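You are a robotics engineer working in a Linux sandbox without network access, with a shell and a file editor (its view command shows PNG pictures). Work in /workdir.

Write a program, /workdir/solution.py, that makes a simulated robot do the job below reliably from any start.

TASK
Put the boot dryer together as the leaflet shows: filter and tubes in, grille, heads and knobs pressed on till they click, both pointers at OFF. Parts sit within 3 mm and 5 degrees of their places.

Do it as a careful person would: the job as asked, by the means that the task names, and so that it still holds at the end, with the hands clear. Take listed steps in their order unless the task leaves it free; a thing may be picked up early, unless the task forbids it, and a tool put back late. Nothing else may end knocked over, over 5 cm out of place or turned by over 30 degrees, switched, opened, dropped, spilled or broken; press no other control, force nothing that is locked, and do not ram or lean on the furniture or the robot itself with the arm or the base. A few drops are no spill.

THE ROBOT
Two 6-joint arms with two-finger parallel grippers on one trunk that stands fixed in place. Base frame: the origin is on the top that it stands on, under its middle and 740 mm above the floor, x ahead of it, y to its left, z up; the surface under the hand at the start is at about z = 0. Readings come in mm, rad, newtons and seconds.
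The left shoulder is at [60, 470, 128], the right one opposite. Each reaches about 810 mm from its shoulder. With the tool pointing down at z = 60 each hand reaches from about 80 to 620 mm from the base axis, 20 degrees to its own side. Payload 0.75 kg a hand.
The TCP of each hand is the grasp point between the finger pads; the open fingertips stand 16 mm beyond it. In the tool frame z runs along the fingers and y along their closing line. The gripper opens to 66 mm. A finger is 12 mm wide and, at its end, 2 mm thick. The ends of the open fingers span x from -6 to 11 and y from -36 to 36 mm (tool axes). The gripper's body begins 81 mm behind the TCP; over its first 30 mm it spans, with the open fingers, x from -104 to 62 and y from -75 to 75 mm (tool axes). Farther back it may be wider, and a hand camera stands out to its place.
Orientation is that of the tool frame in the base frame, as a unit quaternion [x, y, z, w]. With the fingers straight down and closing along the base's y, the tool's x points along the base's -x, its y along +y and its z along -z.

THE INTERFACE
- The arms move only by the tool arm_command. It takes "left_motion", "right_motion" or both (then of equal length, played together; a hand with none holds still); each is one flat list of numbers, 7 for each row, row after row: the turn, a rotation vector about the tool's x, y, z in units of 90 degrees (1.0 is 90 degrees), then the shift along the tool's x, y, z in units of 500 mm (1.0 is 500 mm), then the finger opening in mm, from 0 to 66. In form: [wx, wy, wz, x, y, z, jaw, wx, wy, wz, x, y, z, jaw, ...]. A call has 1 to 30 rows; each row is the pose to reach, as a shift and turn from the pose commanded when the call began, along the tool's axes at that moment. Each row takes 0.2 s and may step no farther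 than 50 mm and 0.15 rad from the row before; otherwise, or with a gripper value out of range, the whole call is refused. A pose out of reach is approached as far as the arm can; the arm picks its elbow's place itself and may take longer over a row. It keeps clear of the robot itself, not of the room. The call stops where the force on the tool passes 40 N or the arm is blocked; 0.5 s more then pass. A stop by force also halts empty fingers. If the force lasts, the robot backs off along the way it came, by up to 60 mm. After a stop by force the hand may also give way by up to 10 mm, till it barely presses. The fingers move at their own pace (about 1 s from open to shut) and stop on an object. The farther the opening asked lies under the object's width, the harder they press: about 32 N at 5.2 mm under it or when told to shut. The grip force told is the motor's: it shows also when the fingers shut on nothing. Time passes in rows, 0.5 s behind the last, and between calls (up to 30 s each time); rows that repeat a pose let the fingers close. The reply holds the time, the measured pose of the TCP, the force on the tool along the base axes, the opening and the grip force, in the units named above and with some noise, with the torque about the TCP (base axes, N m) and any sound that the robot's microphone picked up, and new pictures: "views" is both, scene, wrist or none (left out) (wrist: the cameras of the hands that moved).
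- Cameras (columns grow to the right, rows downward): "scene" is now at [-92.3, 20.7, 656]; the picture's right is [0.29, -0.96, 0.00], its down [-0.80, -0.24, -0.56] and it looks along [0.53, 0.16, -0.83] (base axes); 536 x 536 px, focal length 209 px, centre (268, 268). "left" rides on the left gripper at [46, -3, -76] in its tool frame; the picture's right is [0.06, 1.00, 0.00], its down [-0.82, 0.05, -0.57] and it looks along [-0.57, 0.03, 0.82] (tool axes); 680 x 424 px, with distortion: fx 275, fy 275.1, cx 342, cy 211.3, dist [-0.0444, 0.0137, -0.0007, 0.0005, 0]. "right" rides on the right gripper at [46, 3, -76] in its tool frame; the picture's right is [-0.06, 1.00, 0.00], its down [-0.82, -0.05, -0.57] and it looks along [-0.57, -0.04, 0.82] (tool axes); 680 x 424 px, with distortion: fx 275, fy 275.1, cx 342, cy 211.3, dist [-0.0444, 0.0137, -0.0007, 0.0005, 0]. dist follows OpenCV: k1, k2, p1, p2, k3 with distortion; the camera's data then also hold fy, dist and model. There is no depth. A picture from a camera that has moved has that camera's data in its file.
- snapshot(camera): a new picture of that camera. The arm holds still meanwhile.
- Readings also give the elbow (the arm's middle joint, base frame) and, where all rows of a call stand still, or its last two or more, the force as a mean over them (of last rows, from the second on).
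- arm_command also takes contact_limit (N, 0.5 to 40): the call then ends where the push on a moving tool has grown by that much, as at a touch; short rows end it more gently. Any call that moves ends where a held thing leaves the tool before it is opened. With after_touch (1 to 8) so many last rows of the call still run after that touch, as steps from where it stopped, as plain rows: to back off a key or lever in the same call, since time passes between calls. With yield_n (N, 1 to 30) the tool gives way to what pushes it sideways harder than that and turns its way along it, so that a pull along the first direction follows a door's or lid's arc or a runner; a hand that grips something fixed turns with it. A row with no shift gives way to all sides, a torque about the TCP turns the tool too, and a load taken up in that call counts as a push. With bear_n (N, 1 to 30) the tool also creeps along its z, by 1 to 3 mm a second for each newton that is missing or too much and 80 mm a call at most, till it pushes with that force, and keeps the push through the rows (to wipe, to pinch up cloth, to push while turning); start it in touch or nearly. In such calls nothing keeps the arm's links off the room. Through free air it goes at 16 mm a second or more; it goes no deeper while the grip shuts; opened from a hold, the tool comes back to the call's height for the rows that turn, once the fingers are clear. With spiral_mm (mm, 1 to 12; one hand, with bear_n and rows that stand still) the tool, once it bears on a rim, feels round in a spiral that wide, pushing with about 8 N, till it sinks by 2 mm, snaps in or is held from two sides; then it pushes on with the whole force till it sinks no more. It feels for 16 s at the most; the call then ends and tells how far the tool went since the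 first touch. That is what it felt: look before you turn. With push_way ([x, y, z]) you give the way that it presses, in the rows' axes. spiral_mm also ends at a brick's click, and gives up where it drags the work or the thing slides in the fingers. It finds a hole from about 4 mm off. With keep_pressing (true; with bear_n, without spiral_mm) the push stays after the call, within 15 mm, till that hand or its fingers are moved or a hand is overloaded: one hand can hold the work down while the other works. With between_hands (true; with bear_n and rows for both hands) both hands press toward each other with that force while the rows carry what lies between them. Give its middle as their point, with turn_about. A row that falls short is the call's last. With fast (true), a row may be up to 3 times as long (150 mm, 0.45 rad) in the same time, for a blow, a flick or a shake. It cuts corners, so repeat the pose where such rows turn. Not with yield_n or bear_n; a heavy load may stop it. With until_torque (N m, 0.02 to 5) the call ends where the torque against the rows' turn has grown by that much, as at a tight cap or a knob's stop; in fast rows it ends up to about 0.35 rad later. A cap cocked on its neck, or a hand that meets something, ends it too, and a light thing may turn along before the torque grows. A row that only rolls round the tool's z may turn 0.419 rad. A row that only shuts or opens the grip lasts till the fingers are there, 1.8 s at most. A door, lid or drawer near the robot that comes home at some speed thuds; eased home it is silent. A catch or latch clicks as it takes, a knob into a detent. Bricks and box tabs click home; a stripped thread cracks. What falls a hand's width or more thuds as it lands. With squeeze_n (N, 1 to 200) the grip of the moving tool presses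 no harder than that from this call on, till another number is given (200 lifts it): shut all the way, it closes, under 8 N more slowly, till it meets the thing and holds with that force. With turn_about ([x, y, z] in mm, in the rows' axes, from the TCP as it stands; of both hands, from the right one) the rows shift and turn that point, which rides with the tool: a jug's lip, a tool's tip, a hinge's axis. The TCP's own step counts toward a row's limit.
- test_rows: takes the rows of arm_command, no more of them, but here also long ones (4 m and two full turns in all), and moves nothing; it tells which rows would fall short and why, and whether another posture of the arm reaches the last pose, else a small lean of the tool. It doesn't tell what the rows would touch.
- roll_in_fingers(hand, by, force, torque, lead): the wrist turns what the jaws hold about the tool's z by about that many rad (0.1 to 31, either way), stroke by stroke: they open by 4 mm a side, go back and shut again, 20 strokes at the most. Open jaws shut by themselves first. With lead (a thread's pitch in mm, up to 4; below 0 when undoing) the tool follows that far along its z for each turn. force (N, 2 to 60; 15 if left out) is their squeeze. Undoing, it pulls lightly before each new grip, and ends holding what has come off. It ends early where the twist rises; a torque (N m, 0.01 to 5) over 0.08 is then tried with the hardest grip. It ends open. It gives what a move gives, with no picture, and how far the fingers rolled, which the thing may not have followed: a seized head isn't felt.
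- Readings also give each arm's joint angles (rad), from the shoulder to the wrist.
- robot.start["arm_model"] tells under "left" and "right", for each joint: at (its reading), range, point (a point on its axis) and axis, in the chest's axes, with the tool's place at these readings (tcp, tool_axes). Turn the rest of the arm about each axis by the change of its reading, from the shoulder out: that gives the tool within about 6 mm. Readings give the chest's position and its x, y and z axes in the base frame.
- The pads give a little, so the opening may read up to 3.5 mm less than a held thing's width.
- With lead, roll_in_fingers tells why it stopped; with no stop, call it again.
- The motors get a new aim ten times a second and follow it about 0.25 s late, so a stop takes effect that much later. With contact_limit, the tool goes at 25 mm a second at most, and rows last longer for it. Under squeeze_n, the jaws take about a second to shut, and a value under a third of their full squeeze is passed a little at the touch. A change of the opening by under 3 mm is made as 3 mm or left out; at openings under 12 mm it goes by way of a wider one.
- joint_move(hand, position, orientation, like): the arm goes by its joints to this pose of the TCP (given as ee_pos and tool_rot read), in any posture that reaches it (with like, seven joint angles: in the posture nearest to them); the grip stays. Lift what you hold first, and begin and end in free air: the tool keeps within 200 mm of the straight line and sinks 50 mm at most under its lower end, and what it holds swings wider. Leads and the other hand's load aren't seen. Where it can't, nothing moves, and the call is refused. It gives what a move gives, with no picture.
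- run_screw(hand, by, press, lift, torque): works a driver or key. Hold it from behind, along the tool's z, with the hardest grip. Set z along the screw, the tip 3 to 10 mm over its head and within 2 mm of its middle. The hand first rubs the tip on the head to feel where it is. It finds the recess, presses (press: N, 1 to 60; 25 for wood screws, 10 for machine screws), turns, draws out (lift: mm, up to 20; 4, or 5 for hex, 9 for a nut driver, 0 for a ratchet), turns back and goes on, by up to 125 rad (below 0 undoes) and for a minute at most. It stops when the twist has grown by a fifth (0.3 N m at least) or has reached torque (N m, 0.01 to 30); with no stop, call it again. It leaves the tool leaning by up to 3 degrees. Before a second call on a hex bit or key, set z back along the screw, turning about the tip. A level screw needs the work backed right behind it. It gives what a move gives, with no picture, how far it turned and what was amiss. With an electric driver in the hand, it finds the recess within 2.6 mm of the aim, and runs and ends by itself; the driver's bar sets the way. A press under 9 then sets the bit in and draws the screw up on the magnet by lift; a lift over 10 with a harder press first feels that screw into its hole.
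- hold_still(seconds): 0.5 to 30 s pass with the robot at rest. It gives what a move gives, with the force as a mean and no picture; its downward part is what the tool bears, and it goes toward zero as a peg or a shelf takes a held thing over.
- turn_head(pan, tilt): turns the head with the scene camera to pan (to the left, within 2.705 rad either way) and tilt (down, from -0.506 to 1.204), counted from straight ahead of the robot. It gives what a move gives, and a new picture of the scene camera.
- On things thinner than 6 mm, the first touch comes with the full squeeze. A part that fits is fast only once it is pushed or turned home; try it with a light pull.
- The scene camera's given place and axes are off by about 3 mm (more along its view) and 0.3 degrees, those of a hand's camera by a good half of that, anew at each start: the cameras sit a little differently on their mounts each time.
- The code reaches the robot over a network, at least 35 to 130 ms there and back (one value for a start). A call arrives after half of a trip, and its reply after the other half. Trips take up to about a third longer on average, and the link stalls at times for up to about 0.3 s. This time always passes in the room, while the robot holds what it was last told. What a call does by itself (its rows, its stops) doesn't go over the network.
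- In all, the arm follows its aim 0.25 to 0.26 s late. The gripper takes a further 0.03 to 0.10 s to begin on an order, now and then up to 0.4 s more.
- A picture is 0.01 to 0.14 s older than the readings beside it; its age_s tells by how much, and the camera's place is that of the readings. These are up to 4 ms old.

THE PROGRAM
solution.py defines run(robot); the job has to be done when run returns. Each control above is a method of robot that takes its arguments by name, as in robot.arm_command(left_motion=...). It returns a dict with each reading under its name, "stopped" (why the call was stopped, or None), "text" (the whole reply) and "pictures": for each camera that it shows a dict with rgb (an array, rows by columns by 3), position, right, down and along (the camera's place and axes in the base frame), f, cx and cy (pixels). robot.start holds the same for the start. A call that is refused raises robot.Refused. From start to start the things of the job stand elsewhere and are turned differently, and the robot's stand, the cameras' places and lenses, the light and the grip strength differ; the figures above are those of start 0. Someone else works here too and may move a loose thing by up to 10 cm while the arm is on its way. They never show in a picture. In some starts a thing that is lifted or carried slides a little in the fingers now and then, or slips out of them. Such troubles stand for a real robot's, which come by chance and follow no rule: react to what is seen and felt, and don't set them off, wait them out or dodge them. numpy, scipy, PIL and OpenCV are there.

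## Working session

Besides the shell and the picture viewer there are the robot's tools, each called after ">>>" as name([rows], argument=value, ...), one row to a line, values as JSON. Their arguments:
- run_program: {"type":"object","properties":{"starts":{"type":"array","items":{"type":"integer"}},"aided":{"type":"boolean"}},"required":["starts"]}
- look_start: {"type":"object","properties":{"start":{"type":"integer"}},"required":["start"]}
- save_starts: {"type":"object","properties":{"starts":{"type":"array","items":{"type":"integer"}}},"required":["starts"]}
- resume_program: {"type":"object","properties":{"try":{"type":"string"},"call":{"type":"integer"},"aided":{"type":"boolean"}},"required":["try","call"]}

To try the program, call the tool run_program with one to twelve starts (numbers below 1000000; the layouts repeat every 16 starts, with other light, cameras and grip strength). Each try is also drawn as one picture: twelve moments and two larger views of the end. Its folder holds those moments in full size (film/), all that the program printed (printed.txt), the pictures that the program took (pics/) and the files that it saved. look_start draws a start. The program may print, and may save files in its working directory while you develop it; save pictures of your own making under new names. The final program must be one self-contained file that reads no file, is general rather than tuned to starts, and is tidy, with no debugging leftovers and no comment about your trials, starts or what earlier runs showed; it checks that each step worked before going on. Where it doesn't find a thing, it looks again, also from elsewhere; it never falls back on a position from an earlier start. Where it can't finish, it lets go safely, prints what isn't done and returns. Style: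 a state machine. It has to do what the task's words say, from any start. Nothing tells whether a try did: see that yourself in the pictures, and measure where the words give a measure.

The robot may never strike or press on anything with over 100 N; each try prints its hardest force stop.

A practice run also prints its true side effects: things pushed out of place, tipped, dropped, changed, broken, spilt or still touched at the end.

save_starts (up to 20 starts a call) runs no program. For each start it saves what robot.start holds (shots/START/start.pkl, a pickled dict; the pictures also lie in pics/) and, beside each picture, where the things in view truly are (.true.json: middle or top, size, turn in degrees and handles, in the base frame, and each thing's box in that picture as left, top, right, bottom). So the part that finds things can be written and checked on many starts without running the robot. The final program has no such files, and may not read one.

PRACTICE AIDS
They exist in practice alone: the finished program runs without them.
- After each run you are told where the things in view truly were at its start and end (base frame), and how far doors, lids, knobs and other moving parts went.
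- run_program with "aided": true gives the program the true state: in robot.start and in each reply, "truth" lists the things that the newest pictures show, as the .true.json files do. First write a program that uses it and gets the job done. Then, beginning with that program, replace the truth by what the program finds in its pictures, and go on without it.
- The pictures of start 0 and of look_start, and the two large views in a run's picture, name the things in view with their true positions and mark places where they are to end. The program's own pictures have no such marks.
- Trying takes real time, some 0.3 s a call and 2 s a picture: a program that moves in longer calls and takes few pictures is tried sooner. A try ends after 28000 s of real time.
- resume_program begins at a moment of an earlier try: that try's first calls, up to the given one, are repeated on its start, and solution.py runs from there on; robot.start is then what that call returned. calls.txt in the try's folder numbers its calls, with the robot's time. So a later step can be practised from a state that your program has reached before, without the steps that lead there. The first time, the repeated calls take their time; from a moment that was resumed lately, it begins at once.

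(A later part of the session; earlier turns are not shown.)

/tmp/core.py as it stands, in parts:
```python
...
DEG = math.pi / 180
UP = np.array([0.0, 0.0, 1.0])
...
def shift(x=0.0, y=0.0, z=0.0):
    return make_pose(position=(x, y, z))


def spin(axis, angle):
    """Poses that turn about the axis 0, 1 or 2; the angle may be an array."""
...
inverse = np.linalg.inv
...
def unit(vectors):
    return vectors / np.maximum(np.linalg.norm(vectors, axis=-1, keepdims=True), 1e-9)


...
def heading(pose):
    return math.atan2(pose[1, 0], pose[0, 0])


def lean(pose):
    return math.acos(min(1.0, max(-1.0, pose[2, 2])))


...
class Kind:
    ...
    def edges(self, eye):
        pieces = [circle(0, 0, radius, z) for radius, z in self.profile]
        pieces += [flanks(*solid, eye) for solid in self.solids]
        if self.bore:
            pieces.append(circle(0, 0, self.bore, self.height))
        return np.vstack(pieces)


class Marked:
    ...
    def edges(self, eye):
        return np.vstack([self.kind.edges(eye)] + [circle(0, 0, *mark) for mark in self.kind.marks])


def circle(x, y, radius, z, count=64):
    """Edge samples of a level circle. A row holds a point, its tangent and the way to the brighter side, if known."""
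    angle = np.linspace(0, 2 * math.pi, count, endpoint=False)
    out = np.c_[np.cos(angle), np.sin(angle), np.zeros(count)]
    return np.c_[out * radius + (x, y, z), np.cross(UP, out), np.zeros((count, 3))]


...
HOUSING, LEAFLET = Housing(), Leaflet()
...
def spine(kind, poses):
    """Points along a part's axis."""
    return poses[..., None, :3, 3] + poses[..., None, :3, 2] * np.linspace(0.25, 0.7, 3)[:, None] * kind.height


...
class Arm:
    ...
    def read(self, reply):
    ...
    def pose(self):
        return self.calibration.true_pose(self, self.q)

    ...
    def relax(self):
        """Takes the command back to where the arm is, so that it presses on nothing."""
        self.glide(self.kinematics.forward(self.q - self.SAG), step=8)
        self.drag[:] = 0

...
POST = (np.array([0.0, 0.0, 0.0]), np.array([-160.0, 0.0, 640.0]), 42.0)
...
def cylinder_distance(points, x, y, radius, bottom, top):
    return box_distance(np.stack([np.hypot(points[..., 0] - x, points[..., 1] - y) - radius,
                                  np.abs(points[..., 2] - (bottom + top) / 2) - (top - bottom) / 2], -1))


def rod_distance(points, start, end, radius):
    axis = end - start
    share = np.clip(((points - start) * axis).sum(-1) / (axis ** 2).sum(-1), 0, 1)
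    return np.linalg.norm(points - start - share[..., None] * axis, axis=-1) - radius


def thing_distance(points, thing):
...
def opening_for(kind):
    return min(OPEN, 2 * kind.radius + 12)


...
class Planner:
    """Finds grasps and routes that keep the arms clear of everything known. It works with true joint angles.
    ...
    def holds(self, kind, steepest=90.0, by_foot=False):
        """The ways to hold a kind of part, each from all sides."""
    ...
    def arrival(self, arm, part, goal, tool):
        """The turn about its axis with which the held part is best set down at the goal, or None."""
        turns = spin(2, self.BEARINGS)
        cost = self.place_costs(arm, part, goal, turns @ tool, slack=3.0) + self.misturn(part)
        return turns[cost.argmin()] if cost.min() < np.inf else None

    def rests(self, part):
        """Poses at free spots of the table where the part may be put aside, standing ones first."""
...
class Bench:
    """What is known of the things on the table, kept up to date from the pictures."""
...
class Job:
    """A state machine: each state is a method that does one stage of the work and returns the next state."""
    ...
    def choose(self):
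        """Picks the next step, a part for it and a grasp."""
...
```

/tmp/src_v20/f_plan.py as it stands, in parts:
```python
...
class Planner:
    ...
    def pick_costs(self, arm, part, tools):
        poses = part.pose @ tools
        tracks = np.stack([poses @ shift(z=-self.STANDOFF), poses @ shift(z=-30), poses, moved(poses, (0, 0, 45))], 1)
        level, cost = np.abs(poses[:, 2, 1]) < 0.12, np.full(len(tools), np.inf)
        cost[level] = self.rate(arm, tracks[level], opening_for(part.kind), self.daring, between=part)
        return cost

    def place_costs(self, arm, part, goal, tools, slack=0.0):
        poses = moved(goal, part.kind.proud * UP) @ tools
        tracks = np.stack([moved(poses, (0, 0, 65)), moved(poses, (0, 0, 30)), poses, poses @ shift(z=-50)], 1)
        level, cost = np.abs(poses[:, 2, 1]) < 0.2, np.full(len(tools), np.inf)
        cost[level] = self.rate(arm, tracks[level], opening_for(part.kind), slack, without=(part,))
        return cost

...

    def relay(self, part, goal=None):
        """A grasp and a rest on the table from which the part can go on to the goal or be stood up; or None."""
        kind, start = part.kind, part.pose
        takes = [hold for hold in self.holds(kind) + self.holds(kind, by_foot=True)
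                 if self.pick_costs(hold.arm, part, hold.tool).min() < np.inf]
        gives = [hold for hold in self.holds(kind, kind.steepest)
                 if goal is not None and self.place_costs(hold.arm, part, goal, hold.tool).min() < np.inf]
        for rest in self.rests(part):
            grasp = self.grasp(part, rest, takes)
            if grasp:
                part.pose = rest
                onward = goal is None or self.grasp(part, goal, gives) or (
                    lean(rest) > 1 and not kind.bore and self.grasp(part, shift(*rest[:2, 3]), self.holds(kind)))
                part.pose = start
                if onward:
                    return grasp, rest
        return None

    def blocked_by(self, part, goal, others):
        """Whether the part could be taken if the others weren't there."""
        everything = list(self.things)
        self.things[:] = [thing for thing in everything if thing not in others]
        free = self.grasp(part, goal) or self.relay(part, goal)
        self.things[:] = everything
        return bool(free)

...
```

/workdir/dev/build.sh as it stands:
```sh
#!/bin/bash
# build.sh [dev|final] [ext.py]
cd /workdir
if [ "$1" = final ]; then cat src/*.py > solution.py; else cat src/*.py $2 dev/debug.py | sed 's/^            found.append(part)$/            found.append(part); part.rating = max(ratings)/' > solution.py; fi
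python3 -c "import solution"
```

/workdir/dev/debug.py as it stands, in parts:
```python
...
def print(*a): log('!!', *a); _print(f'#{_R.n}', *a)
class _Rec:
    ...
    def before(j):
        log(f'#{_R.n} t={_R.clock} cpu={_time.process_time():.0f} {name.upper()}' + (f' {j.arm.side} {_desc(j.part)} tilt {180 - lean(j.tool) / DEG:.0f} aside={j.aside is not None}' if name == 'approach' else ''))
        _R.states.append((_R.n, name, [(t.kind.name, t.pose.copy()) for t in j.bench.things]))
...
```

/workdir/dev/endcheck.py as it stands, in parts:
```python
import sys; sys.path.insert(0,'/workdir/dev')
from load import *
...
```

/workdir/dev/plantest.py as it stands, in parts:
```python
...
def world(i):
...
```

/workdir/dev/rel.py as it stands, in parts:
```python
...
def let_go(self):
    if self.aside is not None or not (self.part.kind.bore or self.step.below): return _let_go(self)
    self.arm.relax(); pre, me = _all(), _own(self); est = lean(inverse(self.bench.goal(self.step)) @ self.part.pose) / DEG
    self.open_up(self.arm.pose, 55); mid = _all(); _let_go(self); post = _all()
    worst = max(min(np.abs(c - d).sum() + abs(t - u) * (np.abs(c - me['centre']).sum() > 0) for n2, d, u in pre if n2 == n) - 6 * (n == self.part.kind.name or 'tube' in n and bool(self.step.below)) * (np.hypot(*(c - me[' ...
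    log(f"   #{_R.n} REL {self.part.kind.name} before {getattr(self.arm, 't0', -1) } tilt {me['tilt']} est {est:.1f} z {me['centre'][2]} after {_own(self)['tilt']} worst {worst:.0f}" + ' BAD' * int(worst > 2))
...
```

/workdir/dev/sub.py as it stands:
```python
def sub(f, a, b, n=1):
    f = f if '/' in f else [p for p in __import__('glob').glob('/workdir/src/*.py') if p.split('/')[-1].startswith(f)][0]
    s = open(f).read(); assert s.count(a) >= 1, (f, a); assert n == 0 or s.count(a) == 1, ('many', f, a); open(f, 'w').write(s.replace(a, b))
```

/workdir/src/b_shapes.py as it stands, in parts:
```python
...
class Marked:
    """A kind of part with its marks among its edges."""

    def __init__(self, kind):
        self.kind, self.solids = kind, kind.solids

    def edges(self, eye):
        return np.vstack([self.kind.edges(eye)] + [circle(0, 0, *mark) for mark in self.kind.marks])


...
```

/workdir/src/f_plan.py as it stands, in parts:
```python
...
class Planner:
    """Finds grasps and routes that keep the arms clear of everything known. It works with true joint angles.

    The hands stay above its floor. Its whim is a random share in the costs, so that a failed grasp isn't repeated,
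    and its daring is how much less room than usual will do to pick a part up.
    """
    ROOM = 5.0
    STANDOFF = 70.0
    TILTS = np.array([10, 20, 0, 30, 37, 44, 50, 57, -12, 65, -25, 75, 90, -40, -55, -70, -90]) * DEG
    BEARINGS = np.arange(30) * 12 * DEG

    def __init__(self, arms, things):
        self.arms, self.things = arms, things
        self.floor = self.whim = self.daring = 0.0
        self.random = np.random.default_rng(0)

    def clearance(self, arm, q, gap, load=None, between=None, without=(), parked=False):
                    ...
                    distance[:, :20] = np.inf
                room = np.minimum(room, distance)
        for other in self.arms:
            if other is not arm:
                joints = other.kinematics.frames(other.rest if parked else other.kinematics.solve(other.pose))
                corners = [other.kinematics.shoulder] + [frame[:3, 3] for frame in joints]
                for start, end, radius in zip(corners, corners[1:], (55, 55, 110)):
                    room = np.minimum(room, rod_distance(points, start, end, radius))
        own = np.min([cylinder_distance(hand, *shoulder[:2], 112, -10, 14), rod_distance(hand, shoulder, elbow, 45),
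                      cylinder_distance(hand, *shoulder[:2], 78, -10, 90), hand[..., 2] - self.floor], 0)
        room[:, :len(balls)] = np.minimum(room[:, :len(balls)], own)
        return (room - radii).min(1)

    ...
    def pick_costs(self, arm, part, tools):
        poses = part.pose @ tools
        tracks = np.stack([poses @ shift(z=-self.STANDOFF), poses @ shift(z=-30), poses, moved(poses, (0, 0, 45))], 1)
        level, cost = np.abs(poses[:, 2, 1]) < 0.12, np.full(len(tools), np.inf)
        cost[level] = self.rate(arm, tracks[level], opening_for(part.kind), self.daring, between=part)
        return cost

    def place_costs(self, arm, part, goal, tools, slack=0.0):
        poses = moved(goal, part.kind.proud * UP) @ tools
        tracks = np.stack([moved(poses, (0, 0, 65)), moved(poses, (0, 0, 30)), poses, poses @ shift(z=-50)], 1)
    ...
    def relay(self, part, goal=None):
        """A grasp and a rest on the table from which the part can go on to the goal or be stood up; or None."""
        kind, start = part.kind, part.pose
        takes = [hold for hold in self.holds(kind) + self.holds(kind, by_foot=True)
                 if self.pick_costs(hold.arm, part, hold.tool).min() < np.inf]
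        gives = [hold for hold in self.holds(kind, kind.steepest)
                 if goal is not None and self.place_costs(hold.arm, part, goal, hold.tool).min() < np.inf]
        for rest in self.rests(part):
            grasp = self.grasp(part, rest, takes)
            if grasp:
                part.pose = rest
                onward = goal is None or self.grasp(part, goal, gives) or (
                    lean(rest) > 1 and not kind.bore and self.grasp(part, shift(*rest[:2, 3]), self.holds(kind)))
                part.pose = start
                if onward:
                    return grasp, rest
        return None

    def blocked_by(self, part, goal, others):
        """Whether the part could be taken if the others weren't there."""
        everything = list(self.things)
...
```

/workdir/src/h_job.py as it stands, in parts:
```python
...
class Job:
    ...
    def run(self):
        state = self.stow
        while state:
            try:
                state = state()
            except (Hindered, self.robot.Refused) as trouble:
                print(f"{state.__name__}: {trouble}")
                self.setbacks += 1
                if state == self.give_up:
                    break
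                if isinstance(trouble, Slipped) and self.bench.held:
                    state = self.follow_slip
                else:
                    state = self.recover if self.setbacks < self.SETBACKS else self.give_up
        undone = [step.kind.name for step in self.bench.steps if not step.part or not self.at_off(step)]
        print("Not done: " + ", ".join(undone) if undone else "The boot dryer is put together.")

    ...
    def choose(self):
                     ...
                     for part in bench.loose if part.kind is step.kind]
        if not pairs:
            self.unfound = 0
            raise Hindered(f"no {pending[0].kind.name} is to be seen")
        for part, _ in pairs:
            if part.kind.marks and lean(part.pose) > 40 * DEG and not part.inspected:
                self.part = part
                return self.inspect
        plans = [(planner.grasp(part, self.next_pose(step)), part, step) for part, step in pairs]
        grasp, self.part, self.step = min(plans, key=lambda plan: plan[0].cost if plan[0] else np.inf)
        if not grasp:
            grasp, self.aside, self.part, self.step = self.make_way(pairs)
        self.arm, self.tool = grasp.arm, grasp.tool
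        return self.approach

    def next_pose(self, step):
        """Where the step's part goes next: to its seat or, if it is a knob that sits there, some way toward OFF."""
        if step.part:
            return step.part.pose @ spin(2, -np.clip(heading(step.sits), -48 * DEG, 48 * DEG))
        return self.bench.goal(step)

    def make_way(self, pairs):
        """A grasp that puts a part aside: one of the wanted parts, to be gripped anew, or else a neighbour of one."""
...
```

```bash
cd /workdir; cat > /tmp/p.py <<'EOF'
import sys; sys.path.insert(0, '/workdir/dev')
from sub import sub
sub('f', '''        own = np.min([cylinder_distance(hand, *shoulder[:2], 112, -10, 14), rod_distance(hand, shoulder, elbow, 45),
                      cylinder_distance(hand, *shoulder[:2], 78, -10, 90), hand[..., 2] - self.floor], 0)
''', '''        own = np.min([cylinder_distance(hand, *shoulder[:2], 112, -10, 90), rod_distance(hand, shoulder, elbow, 45),
                      hand[..., 2] - self.floor], 0)
''')
sub('b', '''    """A kind of part with its marks among its edges."""
''', '''    """A kind of part with its marks among its edges, unless the eye sees them edge-on."""
''')
sub('b', '''        return np.vstack([self.kind.edges(eye)] + [circle(0, 0, *mark) for mark in self.kind.marks])
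''', '''        marks = [circle(0, 0, radius, z) for radius, z in self.kind.marks if abs(unit(eye - z * UP)[2]) > 0.25]
        return np.vstack([self.kind.edges(eye)] + marks)
''')
sub('f', '''        """A grasp and a rest on the table from which the part can go on to the goal or be stood up; or None."""
        kind, start = part.kind, part.pose
''', '''        """A grasp and a rest on the table from which the part can go on to the goal or be stood up; or None."""
        kind, start, plans = part.kind, part.pose, []
''')
sub('f', '''        for rest in self.rests(part):
            grasp = self.grasp(part, rest, takes)
            if grasp:
                part.pose = rest
                onward = goal is None or self.grasp(part, goal, gives) or (
                    lean(rest) > 1 and not kind.bore and self.grasp(part, shift(*rest[:2, 3]), self.holds(kind)))
                part.pose = start
                if onward:
                    return grasp, rest
        return None
''', '''        for rest in self.rests(part):
            if plans and (goal is None or lean(rest) > 1):
                break
            grasp = self.grasp(part, rest, takes)
            if grasp:
                part.pose = rest
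                onward = grasp if goal is None else self.grasp(part, goal, gives) or (
                    lean(rest) > 1 and not kind.bore and self.grasp(part, shift(*rest[:2, 3]), self.holds(kind)))
                part.pose = start
                if onward:
                    plans.append((grasp.cost + onward.cost, grasp, rest))
        return min(plans, key=lambda plan: plan[0])[1:] if plans else None
''')
sub('f', '''    The hands stay above its floor. Its whim is a random share in the costs, so that a failed grasp isn't repeated,
    and its daring is how much less room than usual will do to pick a part up.
''', '''    The hands stay above its floor. After setbacks it shuns the tool poses at which a pick has failed, its whim adds
    a random share to the costs, and its daring is how much less room than usual will do to pick a part up.
''')
sub('f', '''        self.floor = self.whim = self.daring = 0.0
''', '''        self.floor = self.whim = self.daring = 0.0
        self.shunned = []
''')
sub('f', '''opening_for(part.kind), self.daring, between=part)
        return cost
''', '''opening_for(part.kind), self.daring, between=part)
        for failed in self.shunned:
            cost += 6 * (np.abs((poses - failed) * (1, 1, 1, 0.015)).max((1, 2)) < 0.4)
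        return cost
''')
sub('h', '''                if state == self.give_up:
                    break
''', '''                if state == self.give_up:
                    break
                if state in (self.take, self.lift):
                    self.planner.shunned.append(self.pick)
''')
sub('h', '''        plans = [(planner.grasp(part, self.next_pose(step)), part, step) for part, step in pairs]
        grasp, self.part, self.step = min(plans, key=lambda plan: plan[0].cost if plan[0] else np.inf)
        if not grasp:
            grasp, self.aside, self.part, self.step = self.make_way(pairs)
        self.arm, self.tool = grasp.arm, grasp.tool
        return self.approach
''', '''        grasp, self.part, self.step = self.best_pair(pairs)
        if not grasp:
            grasp, self.aside, self.part, self.step = self.make_way(pairs)
        self.arm, self.tool = grasp.arm, grasp.tool
        return self.approach

    def best_pair(self, pairs):
        """The grasp, part and step that are easiest, counting what that leaves for the other part of a pair."""
        plans = [(self.planner.grasp(part, self.next_pose(step)), part, step) for part, step in pairs]

        def cost(plan):
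            left = [min(grasp.cost, 25) if grasp else 25 for grasp, part, step in plans
                    if part is not plan[1] and step is not plan[2]]
            return plan[0].cost + 0.9 * min(left, default=0) if plan[0] else np.inf

        return min(plans, key=cost)
''')
EOF
python3 /tmp/p.py; grep -n "self.tool" src/h_job.py
```

```text
15:        self.step = self.part = self.tool = self.grip = self.aside = self.turn = None
291:        self.arm, self.tool = grasp.arm, grasp.tool
363:        self.open_up(part.pose @ self.tool, Planner.STANDOFF)
364:        self.look_at_part(arm, part.pose @ self.tool @ shift(z=-Planner.STANDOFF), margin=15)
382:        arm.move(part.pose @ self.tool @ shift(z=-34))
385:        pose = part.pose @ self.tool
```

```bash
cd /workdir; cat > /tmp/p.py <<'EOF'
import sys; sys.path.insert(0, '/workdir/dev')
from sub import sub
sub('f', '''            cost += 6 * (np.abs((poses - failed) * (1, 1, 1, 0.015)).max((1, 2)) < 0.4)
''', '''            apart = np.abs(poses - failed)
            cost += 6 * ((apart[:, :3, :3].max((1, 2)) < 0.4) & (apart[:, :3, 3].max(1) < 25))
''')
sub('h', '''                if state in (self.take, self.lift):
                    self.planner.shunned.append(self.pick)
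''', '''                if state in (self.approach, self.take):
                    self.planner.shunned.append(self.part.pose @ self.tool)
''')
EOF
python3 /tmp/p.py
cat > dev/plantest2.py <<'EOF'
# random layouts built from the 16 seen: Job.choose logic offline
from plantest import *
import builtins
def layout(seed):
    rng = np.random.default_rng(seed); i = seed % 16
    arms, W, d = world(i)
    if seed < 16: return arms, W, d
    leaf = [t for t in W if t.kind is LEAFLET][0]; rel = inverse(d.pose) @ leaf.pose
    if i in (1, 7): d.pose = shift(*rng.uniform(-15, 15, 2)) @ d.pose @ spin(2, rng.uniform(-8, 8) * DEG)
    else:
        d.pose = shift(rng.uniform(360, 448), rng.uniform(-5, 115)) @ spin(2, (-90 + rng.uniform(-11, 11) + 180 * (rng.uniform() < REV)) * DEG)
        leaf.pose = shift(d.pose[0, 3] + rng.uniform(118, 140), d.pose[1, 3] + rng.uniform(-80, 80)) @ spin(2, (-90 + rng.uniform(-6, 6)) * DEG)
    parts = [t for t in W if t.kind not in (HOUSING, LEAFLET)]; fixed = [d, leaf]
    for t in sorted(parts, key=lambda t: -t.kind.radius):
        p0 = t.pose.copy()
        for k in range(400):
            t.pose = shift(*rng.normal(0, 35 + k / 5, 2)) @ p0
            if t.kind.pointer: t.pose = t.pose @ spin(2, rng.uniform(0, 6.28))
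            c = spine(t.kind, t.pose) if lean(t.pose) > 1 else t.pose[None, :3, 3] + 10 * UP
            gap = min(thing_distance(c, o).min() for o in fixed) - t.kind.radius
            if gap > 22 and rod_distance(c, *POST).min() > 45 and min(np.hypot(*(c[0, :2] - a.kinematics.shoulder[:2])) for a in arms) > 150 and min(np.hypot(*(c[0, :2] - a.kinematics.shoulder[:2])) for a in arms) < 520: break
        fixed.append(t)
    return arms, W, d
REV = float(os.environ.get('REV', 0.25))
def one(seed):
    arms, W, d = layout(seed); J = Job.__new__(Job); J.arms = arms; J.bench = B = Bench(None, arms, arms[0].calibration); B.things += W; B.dryer = d; B.leaflet = [t for t in W if t.kind is LEAFLET][0]
    J.planner = P = Planner(arms, B.things); J.setbacks = J.rounds = 0; J.part = None; t0 = time.time(); line = '%3d %s %.0f:' % (seed, d.pose[:2, 3].round(), heading(d.pose) / DEG)
    for t in W: t.inspected = True
    for it in range(40):
        try: s = J.choose()
        except Hindered as e:
            J.setbacks += 1; line += f' [{e}]' if J.setbacks == 1 else '!'
            if J.setbacks > 4: line += ' FAIL'; break
            continue
        if s is None: break
        if s == J.give_up: line += ' GIVEUP FAIL'; break
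        p, a = J.part, J.arm; tilt = round(180 - lean(J.tool) / DEG)
        if J.aside is not None: line += f' [relay {p.kind.name} {a.side[0]}{tilt} {p.pose[:2, 3].round()}>{J.aside[:2, 3].round()}{"L" * int(lean(J.aside) > 1)}]'; p.pose = J.aside; continue
        goal = J.next_pose(J.step); turn = P.arrival(a, p, goal, J.tool); p.pose = goal @ turn; twist = p is J.step.part
        J.step.part, J.step.sits = p, spin(2, heading(inverse(B.goal(J.step)) @ p.pose)); J.setbacks = J.rounds = 0
        line += f' {"tw" * twist}{a.side[0]}{tilt}'
    else: line += ' FAIL'
    return line + ' t=%.0f' % (time.time() - t0)
if __name__ == '__main__':
    with Pool(2) as p:
        for l in p.imap(one, range(int(sys.argv[1]), int(sys.argv[2]))): print(l, flush=True)
EOF
cd dev; time python3 plantest2.py 0 16
```

```text
  0 [438.  13.] -92: l10 l20 l20 r10 l20 l44 l20 l55 l10 r10 l37 r37 t=5
  1 [260.  55.] -135: l10 l10 l10 l10 l10 l20 l10 l20 r10 l10 l20 l20 t=3
  2 [441.  57.] -86: l10 l10 l20 l20 l20 l44 l20 l50 l10 r20 l30 r50 t=5
  3 [409.  42.] -90: l10 l20 l10 r10 l20 l37 l20 l40 l20 r20 l30 r37 t=5
  4 [432.  11.] -84: l10 r20 l30 r10 l10 l50 l20 l55 l10 r20 l37 r44 t=4
  5 [407.   2.] 92: l20 r20 r20 l20 twl10 twl20 r30 l20 l10 l30 l10 r10 r20 l20 t=5
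  6 [431.  46.] -90: l20 l20 l10 r10 l10 r37 l20 l55 l20 r20 l30 r44 t=4
  7 [253.  66.] -128: l10 l10 l20 l10 l20 l10 l10 l10 l10 r30 l10 l20 t=3
  8 [372. 100.] -82: l10 l10 l10 r10 l20 [relay glove tube l90 [303. 489.]>[105. -60.]L] r90 l10 [relay boot tube l90 [326. 388.]>[ 78. -60.]L] r70 l10 r20 l10 l30 t=6
  9 [427.  27.] -98: l10 l20 l10 r20 l20 l44 l20 l50 l10 r10 r37 l37 t=5
 10 [361.  88.] -91: l10 l10 l10 r10 l10 l30 l10 l20 l20 r20 l10 l30 t=4
 11 [435.  41.] -100: l10 l10 l30 r10 l10 l37 l20 l44 l10 r20 l37 r44 t=4
 12 [403.  96.] -95: l10 l20 l10 r20 l10 l37 l10 l20 l10 r20 l20 l40 t=4
 13 [431.  14.] -89: l10 r20 r25 r10 l0 l44 l20 l55 l10 r10 r37 l30 t=5
 14 [400. 113.] -91: l10 l10 l10 l10 l20 l20 l10 l20 l10 r30 l20 l37 t=4
 15 [412.  18.] -90: l20 l20 l10 r10 l20 l44 l20 l55 r10 l10 l30 r37 t=5
real	0m37.246s
user	1m10.234s
sys	0m0.130s
```

```bash
cd /workdir/dev; time python3 plantest2.py 16 176 > /tmp/pt.txt 2>&1; grep -c . /tmp/pt.txt; grep -c relay /tmp/pt.txt; grep -E "FAIL|Error|can't" /tmp/pt.txt | cut -c1-260
```

```text
160
15
 53 [361.  81.] -94: [relay boot head l10 [126. 251.]>[130. 240.]] [relay boot head l10 [130. 240.]>[130. 240.]] [relay boot head l10 [130. 240.]>[130. 240.]] [relay boot head l10 [130. 240.]>[130. 240.]] [relay boot head l10 [130. 240.]>[130. 240.]] [relay bo
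real	6m26.718s
user	12m41.566s
sys	0m0.470s
```

```bash
cd /workdir/dev; grep relay /tmp/pt.txt | grep -v "^ *\(24\|40\|56\|72\|88\|104\|120\|136\|152\|168\) " | cut -c1-230; grep relay /tmp/pt.txt | grep "^ *\(24\|40\|56\|72\|88\|104\|120\|136\|152\|168\) " | cut -c1-250; python3 - <<'EOF'
from plantest2 import *
arms, W, d = layout(53)
for t in W: print(t.kind.name, t.pose[:2,3].round(), round(heading(t.pose)/DEG))
EOF
sed -n '/def make_way/,/def inspect/p' ../src/h_job.py
```

```text
 48 [394.  66.] -90: [relay glove tube l20 [314. 293.]>[130. 210.]] l0 l10 l10 r10 l10 r37 l10 l30 l20 r20 l20 l37 t=6
 50 [429.  95.] -89: l10 l10 l20 r20 l20 [relay boot tube l10 [359. 323.]>[160. 180.]] l30 l10 l30 l10 r30 l20 l37 t=7
 52 [414.  64.] 90: l10 l20 r20 twr30 [relay timer knob r10 [ 231. -275.]>[190.  30.]] l10 l10 l37 l20 l10 l20 r20 l10 l30 t=7
 53 [361.  81.] -94: [relay boot head l10 [126. 251.]>[130. 240.]] [relay boot head l10 [130. 240.]>[130. 240.]] [relay boot head l10 [130. 240.]>[130. 240.]] [relay boot head l10 [130. 240.]>[130. 240.]] [relay boot head l10 [130
 84 [424. 103.] -85: l10 l10 [relay heat knob r10 [ 286. -210.]>[190.  60.]] l10 r20 l20 l30 l10 l30 l10 r30 l20 l37 t=8
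112 [370.  96.] 97: l10 l10 r30 [relay timer knob r10 [ 323. -192.]>[220. -60.]] l10 l30 l20 l10 l10 l10 r20 l10 l20 t=8
126 [361. 108.] -100: l20 [relay glove head r10 [182. -36.]>[ 310. -180.]] l20 l10 r20 l10 l20 l10 l20 l10 r20 l10 l30 t=5
157 [383.  98.] 88: l10 l10 r30 [relay timer knob r10 [ 325. -114.]>[130.   0.]] l10 l20 l20 l10 l20 l10 r20 l10 l20 t=8
165 [401.  64.] -84: [relay glove tube l20 [287. 310.]>[340. 330.]] l10 l10 l30 r10 l20 r30 l10 l30 l10 r20 l20 r44 t=5
173 [366.  56.] -95: l10 r20 l20 r0 l20 [relay glove tube l20 [442. 250.]>[220. 120.]] r20 l10 l30 r10 l10 l20 l37 t=6
175 [410.  58.] 81: [relay air filter l57 [416. 328.]>[ 220. -240.]] r30 l20 r20 l10 l10 l30 l10 l20 l10 r20 l10 r30 t=5
 24 [389.  44.] -88: l10 l10 l20 l10 l20 l90 l10 [relay boot tube l90 [264. 427.]>[ 78. -60.]L] r70 l10 r10 l20 l37 t=5
 40 [424.  78.] 100: l10 l10 l20 l10 l20 [relay glove tube l90 [393. 547.]>[135.   0.]L] r90 l10 l90 l10 r30 l10 l37 t=5
120 [435.   2.] -95: l10 r20 l20 r20 l20 [relay glove tube l90 [356. 494.]>[135. -60.]L] r90 l30 [relay boot tube l90 [320. 467.]>[348. 330.]L] l65 r10 l10 l37 r37 t=6
152 [379.  26.] -100: l10 l10 l10 l10 l20 [relay glove tube l90 [318. 490.]>[105.   0.]L] r90 l20 l65 l10 r10 l30 r44 t=6
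dryer base [361.  81.] -94
air filter [227. 241.] -54
boot tube [244. 318.] 97
boot tube [357. 320.] 121
glove tube [307. 287.] 87
glove tube [148. 145.] 145
filter grille [199.  30.] 14
heat knob [ 136. -151.] 150
timer knob [ 190. -101.] 58
boot head [101.  36.] -56
boot head [126. 251.] -42
glove head [  97. -215.] 177
glove head [ 200. -164.] 10
leaflet [481. 108.] -86
    def make_way(self, pairs):
        """A grasp that puts a part aside: one of the wanted parts, to be gripped anew, or else a neighbour of one."""
        loose = self.bench.loose
        for part, step in pairs:
            plan = part in loose and self.planner.relay(part, self.bench.goal(step))
            if plan:
                return *plan, part, step
        for part, step in pairs:
            distances = {other: thing_distance(apply(other.pose, other.kind.height / 2 * UP), part) for other in loose}
            near = [other for other in sorted(loose, key=distances.get) if other is not part and distances[other] < 170]
            for others in [[other] for other in near] + [near]:
                if self.planner.blocked_by(part, self.next_pose(step), others):
                    for other in others:
                        plan = self.planner.relay(other)
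                        if plan:
                            return *plan, other, step
        raise Hindered(f"the {pairs[0][0].kind.name} can't be gripped")

    def inspect(self):
```

```bash
cd /workdir; cat > /tmp/p.py <<'EOF'
import sys, re; sys.path.insert(0, '/workdir/dev')
from sub import sub
s = open('/workdir/src/f_plan.py').read()
a, b = s.index('    def relay(self'), s.index('    def blocked_by(')
s = s[:a] + '''    def ways_aside(self, part, rests):
        """Those of the rests that the part can be taken to, each with its grasp."""
        holds = [hold for hold in self.holds(part.kind) + self.holds(part.kind, by_foot=True)
                 if self.pick_costs(hold.arm, part, hold.tool).min() < np.inf]
        for rest in rests:
            grasp = self.grasp(part, rest, holds)
            if grasp:
                yield grasp, rest

    def clear_away(self, part, neighbour):
        """A grasp and a rest that take the part well away from its neighbour, or None."""
        rests = [rest for rest in self.rests(part) if thing_distance(rest[:3, 3], neighbour) > 160]
        return next(self.ways_aside(part, rests), None)

    def relay(self, part, goal):
        """A grasp and a rest on the table from which the part can go on to the goal or be stood up; or None."""
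        kind, start, plans = part.kind, part.pose, []
        holds = [hold for hold in self.holds(kind, kind.steepest)
                 if self.place_costs(hold.arm, part, goal, hold.tool).min() < np.inf]
        for grasp, rest in self.ways_aside(part, self.rests(part)):
            if plans and lean(rest) > 1:
                break
            part.pose = rest
            onward = self.grasp(part, goal, holds) or (
                lean(rest) > 1 and not kind.bore and self.grasp(part, shift(*rest[:2, 3]), self.holds(kind)))
            part.pose = start
            if onward:
                plans.append((grasp.cost + onward.cost, grasp, rest))
        return min(plans, key=lambda plan: plan[0])[1:] if plans else None

''' + s[b:]
open('/workdir/src/f_plan.py', 'w').write(s)
sub('h', 'plan = self.planner.relay(other)', 'plan = self.planner.clear_away(other, part)')
EOF
python3 /tmp/p.py; cd dev; python3 plantest2.py 53 54; python3 plantest2.py 8 9;  (time python3 plantest2.py 176 400) > /tmp/pt.txt 2>&1; grep -c relay /tmp/pt.txt; grep -E "FAIL|Error|can't|real" /tmp/pt.txt | cut -c1-260
```

```text
 53 [361.  81.] -94: [relay boot head l44 [126. 251.]>[ 280. -210.]] l44 l10 l20 r20 l10 l44 l10 l20 r10 l30 l20 r37 t=7
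  8 [372. 100.] -82: l10 l10 l10 r10 l20 [relay glove tube l90 [303. 489.]>[105. -60.]L] r90 l10 [relay boot tube l90 [326. 388.]>[ 78. -60.]L] r70 l10 r20 l10 l30 t=7
14
real	8m56.958s
```

```bash
cd /workdir
sed -i 's/    self.arm.relax(); pre, me = /    pre, me = /' dev/rel.py; dev/build.sh dev dev/rel.py
```

```text
(no output)
```

>>> run_program(starts=[69,74,77,78,79,85,88,101,104,90], aided=true)

```text
start 69: the program ran to its end; ended at 1030 s after 714 calls; force stops 0; side effects: none; picture: runs/032_start69/film.png
truly, at the start (base frame, mm): dryer base middle [407.0, 2.0, 44.0], turned 92.0 degrees; air filter middle [194.0, 235.0, 11.0], turned -54.0 degrees; boot tube middle [217.0, 364.0, 83.0], turned 97.0 degrees; boot tube middle [406.0, 273.0, 83.0], turned 121.0 degrees; glove tube middle [259.0, 282.0, 55.0], turned 87.0 degrees; glove tube middle [223.0, 150.0, 55.0], turned 145.0 degrees; filter grille middle [241.0, 43.0, 14.0], turned 14.0 degrees; heat knob middle [167.0, -105.0, 11.0], turned -76.0 degrees; timer knob middle [234.0, -127.0, 11.0], turned -162.0 degrees; boot head middle [144.0, -26.0, 25.0], turned -56.0 degrees; boot head middle [101.0, 256.0, 25.0], turned -42.0 degrees; glove head middle [116.0, -216.0, 23.0], turned 177.0 degrees; glove head middle [235.0, -66.0, 23.0], turned 10.0 degrees; leaflet middle [622.0, -57.0, 133.0], turned -88.0 degrees
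truly, at the end (base frame, mm): dryer base middle [407.0, 2.0, 44.0], turned 92.0 degrees; boot tube middle [360.0, 60.0, 149.0], turned 72.0 degrees; boot tube middle [365.0, -60.0, 149.0], turned 85.0 degrees; glove tube middle [398.0, 125.0, 121.0], turned -34.0 degrees; glove tube middle [407.0, -122.0, 121.0], turned 120.0 degrees; filter grille middle [443.0, 3.0, 80.0], turned -2.0 degrees; heat knob middle [456.0, -64.0, 77.0], turned 92.0 degrees; timer knob middle [451.0, 72.0, 77.0], turned 92.0 degrees; boot head middle [365.0, -60.0, 240.0], turned -92.0 degrees; boot head middle [360.0, 60.0, 240.0], turned 110.0 degrees; glove head middle [407.0, -122.0, 183.0], turned -178.0 degrees; glove head middle [398.0, 125.0, 183.0], turned 3.0 degrees
#714 The boot dryer is put together.
calls 714 cpu 71

start 74: the program ran to its end; ended at 796 s after 564 calls; force stops 0; side effects: none; picture: runs/032_start74/film.png
truly, at the start (base frame, mm): dryer base middle [361.0, 88.0, 44.0], turned -91.0 degrees; air filter middle [44.0, 193.0, 11.0], turned 8.0 degrees; boot tube middle [287.0, 490.0, 83.0], turned 126.0 degrees; boot tube middle [431.0, 310.0, 83.0], turned 124.0 degrees; glove tube middle [333.0, 415.0, 55.0], turned -91.0 degrees; glove tube middle [206.0, 264.0, 55.0], turned -89.0 degrees; filter grille middle [195.0, 85.0, 14.0], turned -93.0 degrees; heat knob middle [185.0, -43.0, 11.0], turned -52.0 degrees; timer knob middle [277.0, -158.0, 11.0], turned -28.0 degrees; boot head middle [107.0, 108.0, 25.0], turned -142.0 degrees; boot head middle [214.0, 357.0, 25.0], turned 176.0 degrees; glove head middle [245.0, -269.0, 23.0], turned -48.0 degrees; glove head middle [117.0, -21.0, 23.0], turned -156.0 degrees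; leaflet middle [587.0, 140.0, 133.0], turned -92.0 degrees
truly, at the end (base frame, mm): dryer base middle [361.0, 88.0, 44.0], turned -91.0 degrees; boot tube middle [408.0, 146.0, 149.0], turned 81.0 degrees; boot tube middle [405.0, 27.0, 149.0], turned 117.0 degrees; glove tube middle [364.0, -36.0, 121.0], turned 135.0 degrees; glove tube middle [370.0, 212.0, 121.0], turned -80.0 degrees; filter grille middle [325.0, 89.0, 80.0], turned -88.0 degrees; heat knob middle [317.0, 157.0, 77.0], turned -91.0 degrees; timer knob middle [314.0, 21.0, 77.0], turned -91.0 degrees; boot head middle [408.0, 146.0, 240.0], turned -101.0 degrees; boot head middle [405.0, 27.0, 240.0], turned -93.0 degrees; glove head middle [364.0, -36.0, 183.0], turned -164.0 degrees; glove head middle [369.0, 212.0, 184.0], turned -119.0 degrees
#564 The boot dryer is put together.
calls 564 cpu 60

start 77: the program ran to its end; ended at 938 s after 660 calls; force stops 0; side effects: none; picture: runs/032_start77/film.png
truly, at the start (base frame, mm): dryer base middle [431.0, 14.0, 44.0], turned -89.0 degrees; air filter middle [199.0, 273.0, 11.0], turned -50.0 degrees; boot tube middle [429.0, 462.0, 83.0], turned -173.0 degrees; boot tube middle [422.0, 335.0, 83.0], turned -27.0 degrees; glove tube middle [291.0, 298.0, 55.0], turned -25.0 degrees; glove tube middle [455.0, 231.0, 55.0], turned -130.0 degrees; filter grille middle [181.0, 90.0, 14.0], turned -15.0 degrees; heat knob middle [216.0, -137.0, 11.0], turned 64.0 degrees; timer knob middle [285.0, -102.0, 11.0], turned -114.0 degrees; boot head middle [283.0, 102.0, 25.0], turned 77.0 degrees; boot head middle [221.0, 374.0, 25.0], turned -83.0 degrees; glove head middle [227.0, -246.0, 23.0], turned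 -126.0 degrees; glove head middle [285.0, -19.0, 23.0], turned -126.0 degrees; leaflet middle [664.0, -4.0, 133.0], turned -90.0 degrees
truly, at the end (base frame, mm): dryer base middle [431.0, 14.0, 44.0], turned -89.0 degrees; boot tube middle [476.0, 75.0, 149.0], turned 150.0 degrees; boot tube middle [478.0, -45.0, 149.0], turned 51.0 degrees; glove tube middle [439.0, -110.0, 121.0], turned -155.0 degrees; glove tube middle [434.0, 138.0, 121.0], turned 166.0 degrees; filter grille middle [395.0, 13.0, 80.0], turned -32.0 degrees; heat knob middle [384.0, 81.0, 77.0], turned -90.0 degrees; timer knob middle [387.0, -55.0, 77.0], turned -89.0 degrees; boot head middle [478.0, -45.0, 240.0], turned 76.0 degrees; boot head middle [476.0, 75.0, 240.0], turned 150.0 degrees; glove head middle [439.0, -110.0, 183.0], turned -95.0 degrees; glove head middle [434.0, 138.0, 183.0], turned -130.0 degrees
#660 The boot dryer is put together.
calls 660 cpu 68

start 78: the program ran to its end; ended at 960 s after 627 calls; force stops 0; side effects: none; picture: runs/032_start78/film.png
truly, at the start (base frame, mm): dryer base middle [400.0, 113.0, 44.0], turned -91.0 degrees; air filter middle [146.0, 269.0, 11.0], turned -97.0 degrees; boot tube middle [339.0, 413.0, 83.0], turned 56.0 degrees; boot tube middle [449.0, 338.0, 83.0], turned 1.0 degrees; glove tube middle [271.0, 383.0, 55.0], turned 73.0 degrees; glove tube middle [227.0, 198.0, 55.0], turned 58.0 degrees; filter grille middle [256.0, 80.0, 14.0], turned 88.0 degrees; heat knob middle [98.0, -40.0, 11.0], turned 77.0 degrees; timer knob middle [165.0, -117.0, 11.0], turned -167.0 degrees; boot head middle [78.0, 184.0, 25.0], turned -8.0 degrees; boot head middle [35.0, 273.0, 25.0],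 turned -93.0 degrees; glove head middle [214.0, -53.0, 23.0], turned 14.0 degrees; glove head middle [124.0, 84.0, 23.0], turned -157.0 degrees
truly, at the end (base frame, mm): dryer base middle [400.0, 113.0, 44.0], turned -91.0 degrees; boot tube middle [444.0, 52.0, 149.0], turned 45.0 degrees; boot tube middle [446.0, 172.0, 149.0], turned -32.0 degrees; glove tube middle [407.0, 237.0, 121.0], turned 0.0 degrees; glove tube middle [403.0, -11.0, 121.0], turned 69.0 degrees; filter grille middle [364.0, 114.0, 80.0], turned 57.0 degrees; heat knob middle [355.0, 182.0, 77.0], turned -92.0 degrees; timer knob middle [353.0, 46.0, 77.0], turned -91.0 degrees; boot head middle [444.0, 52.0, 240.0], turned 151.0 degrees; boot head middle [446.0, 172.0, 240.0], turned 81.0 degrees; glove head middle [407.0, 237.0, 183.0], turned 54.0 degrees; glove head middle [403.0, -11.0, 183.0], turned 150.0 degrees
#322 lift: the fingers are empty
#627 The boot dryer is put together.
calls 627 cpu 76

start 79: the program ran to its end; ended at 937 s after 605 calls; force stops 0; side effects: none; picture: runs/032_start79/film.png
truly, at the start (base frame, mm): dryer base middle [412.0, 18.0, 44.0], turned -90.0 degrees; air filter middle [317.0, 239.0, 11.0], turned -54.0 degrees; boot tube middle [469.0, 414.0, 83.0], turned -72.0 degrees; boot tube middle [470.0, 285.0, 83.0], turned 84.0 degrees; glove tube middle [310.0, 327.0, 55.0], turned 49.0 degrees; glove tube middle [408.0, 250.0, 55.0], turned -84.0 degrees; filter grille middle [261.0, 33.0, 14.0], turned -78.0 degrees; heat knob middle [122.0, 28.0, 11.0], turned 43.0 degrees; timer knob middle [187.0, -72.0, 11.0], turned 17.0 degrees; boot head middle [201.0, 144.0, 25.0], turned -74.0 degrees; boot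 head middle [73.0, 276.0, 25.0], turned -114.0 degrees; glove head middle [79.0, -169.0, 23.0], turned 164.0 degrees; glove head middle [263.0, -63.0, 23.0], turned -139.0 degrees; leaflet middle [652.0, 142.0, 133.0], turned -87.0 degrees
truly, at the end (base frame, mm): dryer base middle [412.0, 18.0, 44.0], turned -90.0 degrees; boot tube middle [456.0, -42.0, 149.0], turned 6.0 degrees; boot tube middle [456.0, 78.0, 149.0], turned 59.0 degrees; glove tube middle [417.0, -107.0, 121.0], turned -78.0 degrees; glove tube middle [417.0, 141.0, 121.0], turned -142.0 degrees; filter grille middle [376.0, 18.0, 80.0], turned -97.0 degrees; heat knob middle [366.0, 86.0, 77.0], turned -90.0 degrees; timer knob middle [366.0, -50.0, 77.0], turned -90.0 degrees; boot head middle [456.0, -42.0, 240.0], turned -81.0 degrees; boot head middle [456.0, 78.0, 240.0], turned 36.0 degrees; glove head middle [416.0, -107.0, 183.0], turned 121.0 degrees; glove head middle [417.0, 141.0, 183.0], turned -157.0 degrees
#66 align: the part slipped out of the fingers
#605 The boot dryer is put together.
calls 605 cpu 81

start 85: the program ran to its end; ended at 888 s after 631 calls; force stops 0; side effects: none; picture: runs/032_start85/film.png
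truly, at the start (base frame, mm): dryer base middle [407.0, 2.0, 44.0], turned 92.0 degrees; air filter middle [194.0, 235.0, 11.0], turned -54.0 degrees; boot tube middle [217.0, 364.0, 83.0], turned 97.0 degrees; boot tube middle [406.0, 273.0, 83.0], turned 121.0 degrees; glove tube middle [259.0, 282.0, 55.0], turned 87.0 degrees; glove tube middle [223.0, 150.0, 55.0], turned 145.0 degrees; filter grille middle [241.0, 43.0, 14.0], turned 14.0 degrees; heat knob middle [167.0, -105.0, 11.0], turned -76.0 degrees; timer knob middle [234.0, -127.0, 11.0], turned -162.0 degrees; boot head middle [144.0, -26.0, 25.0], turned -56.0 degrees; boot head middle [101.0, 256.0, 25.0], turned -42.0 degrees; glove head middle [116.0, -216.0, 23.0], turned 177.0 degrees; glove head middle [235.0, -66.0, 23.0], turned 10.0 degrees; leaflet middle [622.0, -57.0, 133.0], turned -88.0 degrees
truly, at the end (base frame, mm): dryer base middle [407.0, 2.0, 44.0], turned 92.0 degrees; boot tube middle [360.0, 60.0, 149.0], turned 83.0 degrees; boot tube middle [364.0, -60.0, 149.0], turned 93.0 degrees; glove tube middle [398.0, 125.0, 121.0], turned -36.0 degrees; glove tube middle [407.0, -122.0, 121.0], turned 120.0 degrees; filter grille middle [443.0, 3.0, 80.0], turned -39.0 degrees; heat knob middle [456.0, -64.0, 77.0], turned 93.0 degrees; timer knob middle [451.0, 71.0, 77.0], turned 93.0 degrees; boot head middle [364.0, -60.0, 240.0], turned -85.0 degrees; boot head middle [360.0, 60.0, 240.0], turned 112.0 degrees; glove head middle [407.0, -122.0, 183.0], turned -178.0 degrees; glove head middle [398.0, 125.0, 183.0], turned 3.0 degrees
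#631 The boot dryer is put together.
calls 631 cpu 65

start 88: the program ran to its end; ended at 812 s after 567 calls; force stops 0; side effects: none; picture: runs/032_start88/film.png
truly, at the start (base frame, mm): dryer base middle [372.0, 100.0, 44.0], turned -82.0 degrees; air filter middle [63.0, 226.0, 11.0], turned -128.0 degrees; boot tube middle [258.0, 341.0, 20.0], turned -145.0 degrees; boot tube middle [433.0, 339.0, 83.0], turned 18.0 degrees; glove tube middle [324.0, 438.0, 16.0], turned -67.0 degrees; glove tube middle [364.0, 355.0, 55.0], turned -80.0 degrees; filter grille middle [81.0, 70.0, 14.0], turned -91.0 degrees; heat knob middle [121.0, -49.0, 11.0], turned -71.0 degrees; timer knob middle [215.0, -61.0, 11.0], turned 21.0 degrees; boot head middle [212.0, 236.0, 25.0], turned -80.0 degrees; boot head middle [215.0, 316.0, 25.0], turned -2.0 degrees; glove head middle [215.0, -221.0, 23.0], turned -143.0 degrees; glove head middle [201.0, 136.0, 23.0], turned 172.0 degrees
truly, at the end (base frame, mm): dryer base middle [372.0, 100.0, 44.0], turned -82.0 degrees; boot tube middle [425.0, 46.0, 149.0], turned -105.0 degrees; boot tube middle [409.0, 166.0, 149.0], turned -13.0 degrees; glove tube middle [394.0, -23.0, 121.0], turned -94.0 degrees; glove tube middle [361.0, 223.0, 121.0], turned -91.0 degrees; filter grille middle [337.0, 95.0, 80.0], turned -66.0 degrees; heat knob middle [318.0, 161.0, 77.0], turned -81.0 degrees; timer knob middle [336.0, 26.0, 77.0], turned -83.0 degrees; boot head middle [425.0, 46.0, 240.0], turned -163.0 degrees; boot head middle [409.0, 165.0, 241.0], turned -124.0 degrees; glove head middle [394.0, -23.0, 183.0], turned -109.0 degrees; glove head middle [361.0, 223.0, 184.0], turned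 -162.0 degrees
#567 The boot dryer is put together.
calls 567 cpu 64

start 101: the program ran to its end; ended at 909 s after 647 calls; force stops 0; side effects: none; picture: runs/032_start101/film.png
truly, at the start (base frame, mm): dryer base middle [407.0, 2.0, 44.0], turned 92.0 degrees; air filter middle [194.0, 235.0, 11.0], turned -54.0 degrees; boot tube middle [217.0, 364.0, 83.0], turned 97.0 degrees; boot tube middle [406.0, 273.0, 83.0], turned 121.0 degrees; glove tube middle [259.0, 282.0, 55.0], turned 87.0 degrees; glove tube middle [223.0, 150.0, 55.0], turned 145.0 degrees; filter grille middle [241.0, 43.0, 14.0], turned 14.0 degrees; heat knob middle [167.0, -105.0, 11.0], turned -76.0 degrees; timer knob middle [234.0, -127.0, 11.0], turned -162.0 degrees; boot head middle [144.0, -26.0, 25.0], turned -56.0 degrees; boot head middle [101.0, 256.0, 25.0], turned -42.0 degrees; glove head middle [116.0, -216.0, 23.0], turned 177.0 degrees; glove head middle [235.0, -66.0, 23.0], turned 10.0 degrees; leaflet middle [622.0, -57.0, 133.0], turned -88.0 degrees
truly, at the end (base frame, mm): dryer base middle [407.0, 2.0, 44.0], turned 92.0 degrees; boot tube middle [365.0, -60.0, 149.0], turned -5.0 degrees; boot tube middle [360.0, 60.0, 149.0], turned 106.0 degrees; glove tube middle [398.0, 125.0, 121.0], turned -36.0 degrees; glove tube middle [407.0, -122.0, 121.0], turned 121.0 degrees; filter grille middle [443.0, 3.0, 80.0], turned -2.0 degrees; heat knob middle [456.0, -64.0, 77.0], turned 92.0 degrees; timer knob middle [451.0, 72.0, 77.0], turned 93.0 degrees; boot head middle [365.0, -60.0, 240.0], turned -61.0 degrees; boot head middle [360.0, 60.0, 240.0], turned 111.0 degrees; glove head middle [407.0, -122.0, 183.0],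 turned -176.0 degrees; glove head middle [398.0, 125.0, 184.0], turned 2.0 degrees
#647 The boot dryer is put together.
calls 647 cpu 63

start 104: the program ran to its end; ended at 892 s after 639 calls; force stops 1, the hardest at 44 N; side effects: none; picture: runs/032_start104/film.png
truly, at the start (base frame, mm): dryer base middle [372.0, 100.0, 44.0], turned -82.0 degrees; air filter middle [63.0, 226.0, 11.0], turned -128.0 degrees; boot tube middle [258.0, 341.0, 20.0], turned -145.0 degrees; boot tube middle [433.0, 339.0, 83.0], turned 18.0 degrees; glove tube middle [324.0, 438.0, 16.0], turned -67.0 degrees; glove tube middle [364.0, 355.0, 55.0], turned -80.0 degrees; filter grille middle [81.0, 70.0, 14.0], turned -91.0 degrees; heat knob middle [121.0, -49.0, 11.0], turned -71.0 degrees; timer knob middle [215.0, -61.0, 11.0], turned 21.0 degrees; boot head middle [212.0, 236.0, 25.0], turned -80.0 degrees; boot head middle [215.0, 316.0, 25.0], turned -2.0 degrees; glove head middle [215.0, -221.0, 23.0], turned -143.0 degrees; glove head middle [201.0, 136.0, 23.0], turned 172.0 degrees
truly, at the end (base frame, mm): dryer base middle [372.0, 100.0, 44.0], turned -82.0 degrees; boot tube middle [425.0, 46.0, 149.0], turned -156.0 degrees; boot tube middle [409.0, 165.0, 149.0], turned 8.0 degrees; glove tube middle [394.0, -23.0, 121.0], turned -74.0 degrees; glove tube middle [361.0, 223.0, 121.0], turned -90.0 degrees; filter grille middle [337.0, 95.0, 80.0], turned -28.0 degrees; heat knob middle [318.0, 161.0, 77.0], turned -82.0 degrees; timer knob middle [336.0, 26.0, 77.0], turned -84.0 degrees; boot head middle [409.0, 164.0, 240.0], turned -91.0 degrees; boot head middle [425.0, 46.0, 240.0], turned 120.0 degrees; glove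 head middle [394.0, -23.0, 183.0], turned -98.0 degrees; glove head middle [361.0, 223.0, 184.0], turned -172.0 degrees
#395 take: the left arm was stopped: stopped in row 2 (left hand): the force on the tool passed its limit at 44 N (the readings are from after the stop); the commanded pose is now the measured one
#639 The boot dryer is put together.
calls 639 cpu 60

start 90: the program ran to its end; ended at 764 s after 564 calls; force stops 0; side effects: none; picture: runs/032_start90/film.png
truly, at the start (base frame, mm): dryer base middle [361.0, 88.0, 44.0], turned -91.0 degrees; air filter middle [44.0, 193.0, 11.0], turned 8.0 degrees; boot tube middle [287.0, 490.0, 83.0], turned 126.0 degrees; boot tube middle [431.0, 310.0, 83.0], turned 124.0 degrees; glove tube middle [333.0, 415.0, 55.0], turned -91.0 degrees; glove tube middle [206.0, 264.0, 55.0], turned -89.0 degrees; filter grille middle [195.0, 85.0, 14.0], turned -93.0 degrees; heat knob middle [185.0, -43.0, 11.0], turned -52.0 degrees; timer knob middle [277.0, -158.0, 11.0], turned -28.0 degrees; boot head middle [107.0, 108.0, 25.0], turned -142.0 degrees; boot head middle [214.0, 357.0, 25.0], turned 176.0 degrees; glove head middle [245.0, -269.0, 23.0], turned -48.0 degrees; glove head middle [117.0, -21.0, 23.0], turned -156.0 degrees; leaflet middle [587.0, 140.0, 133.0], turned -92.0 degrees
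truly, at the end (base frame, mm): dryer base middle [361.0, 88.0, 44.0], turned -91.0 degrees; boot tube middle [408.0, 147.0, 149.0], turned 71.0 degrees; boot tube middle [405.0, 27.0, 149.0], turned 117.0 degrees; glove tube middle [364.0, -36.0, 121.0], turned 91.0 degrees; glove tube middle [369.0, 211.0, 121.0], turned -85.0 degrees; filter grille middle [325.0, 89.0, 80.0], turned -88.0 degrees; heat knob middle [317.0, 157.0, 77.0], turned -90.0 degrees; timer knob middle [314.0, 21.0, 77.0], turned -91.0 degrees; boot head middle [408.0, 147.0, 240.0], turned -101.0 degrees; boot head middle [405.0, 27.0, 241.0], turned -93.0 degrees; glove head middle [364.0, -36.0, 183.0], turned -79.0 degrees; glove head middle [369.0, 211.0, 183.0], turned -117.0 degrees
#564 The boot dryer is put together.
calls 564 cpu 56
```

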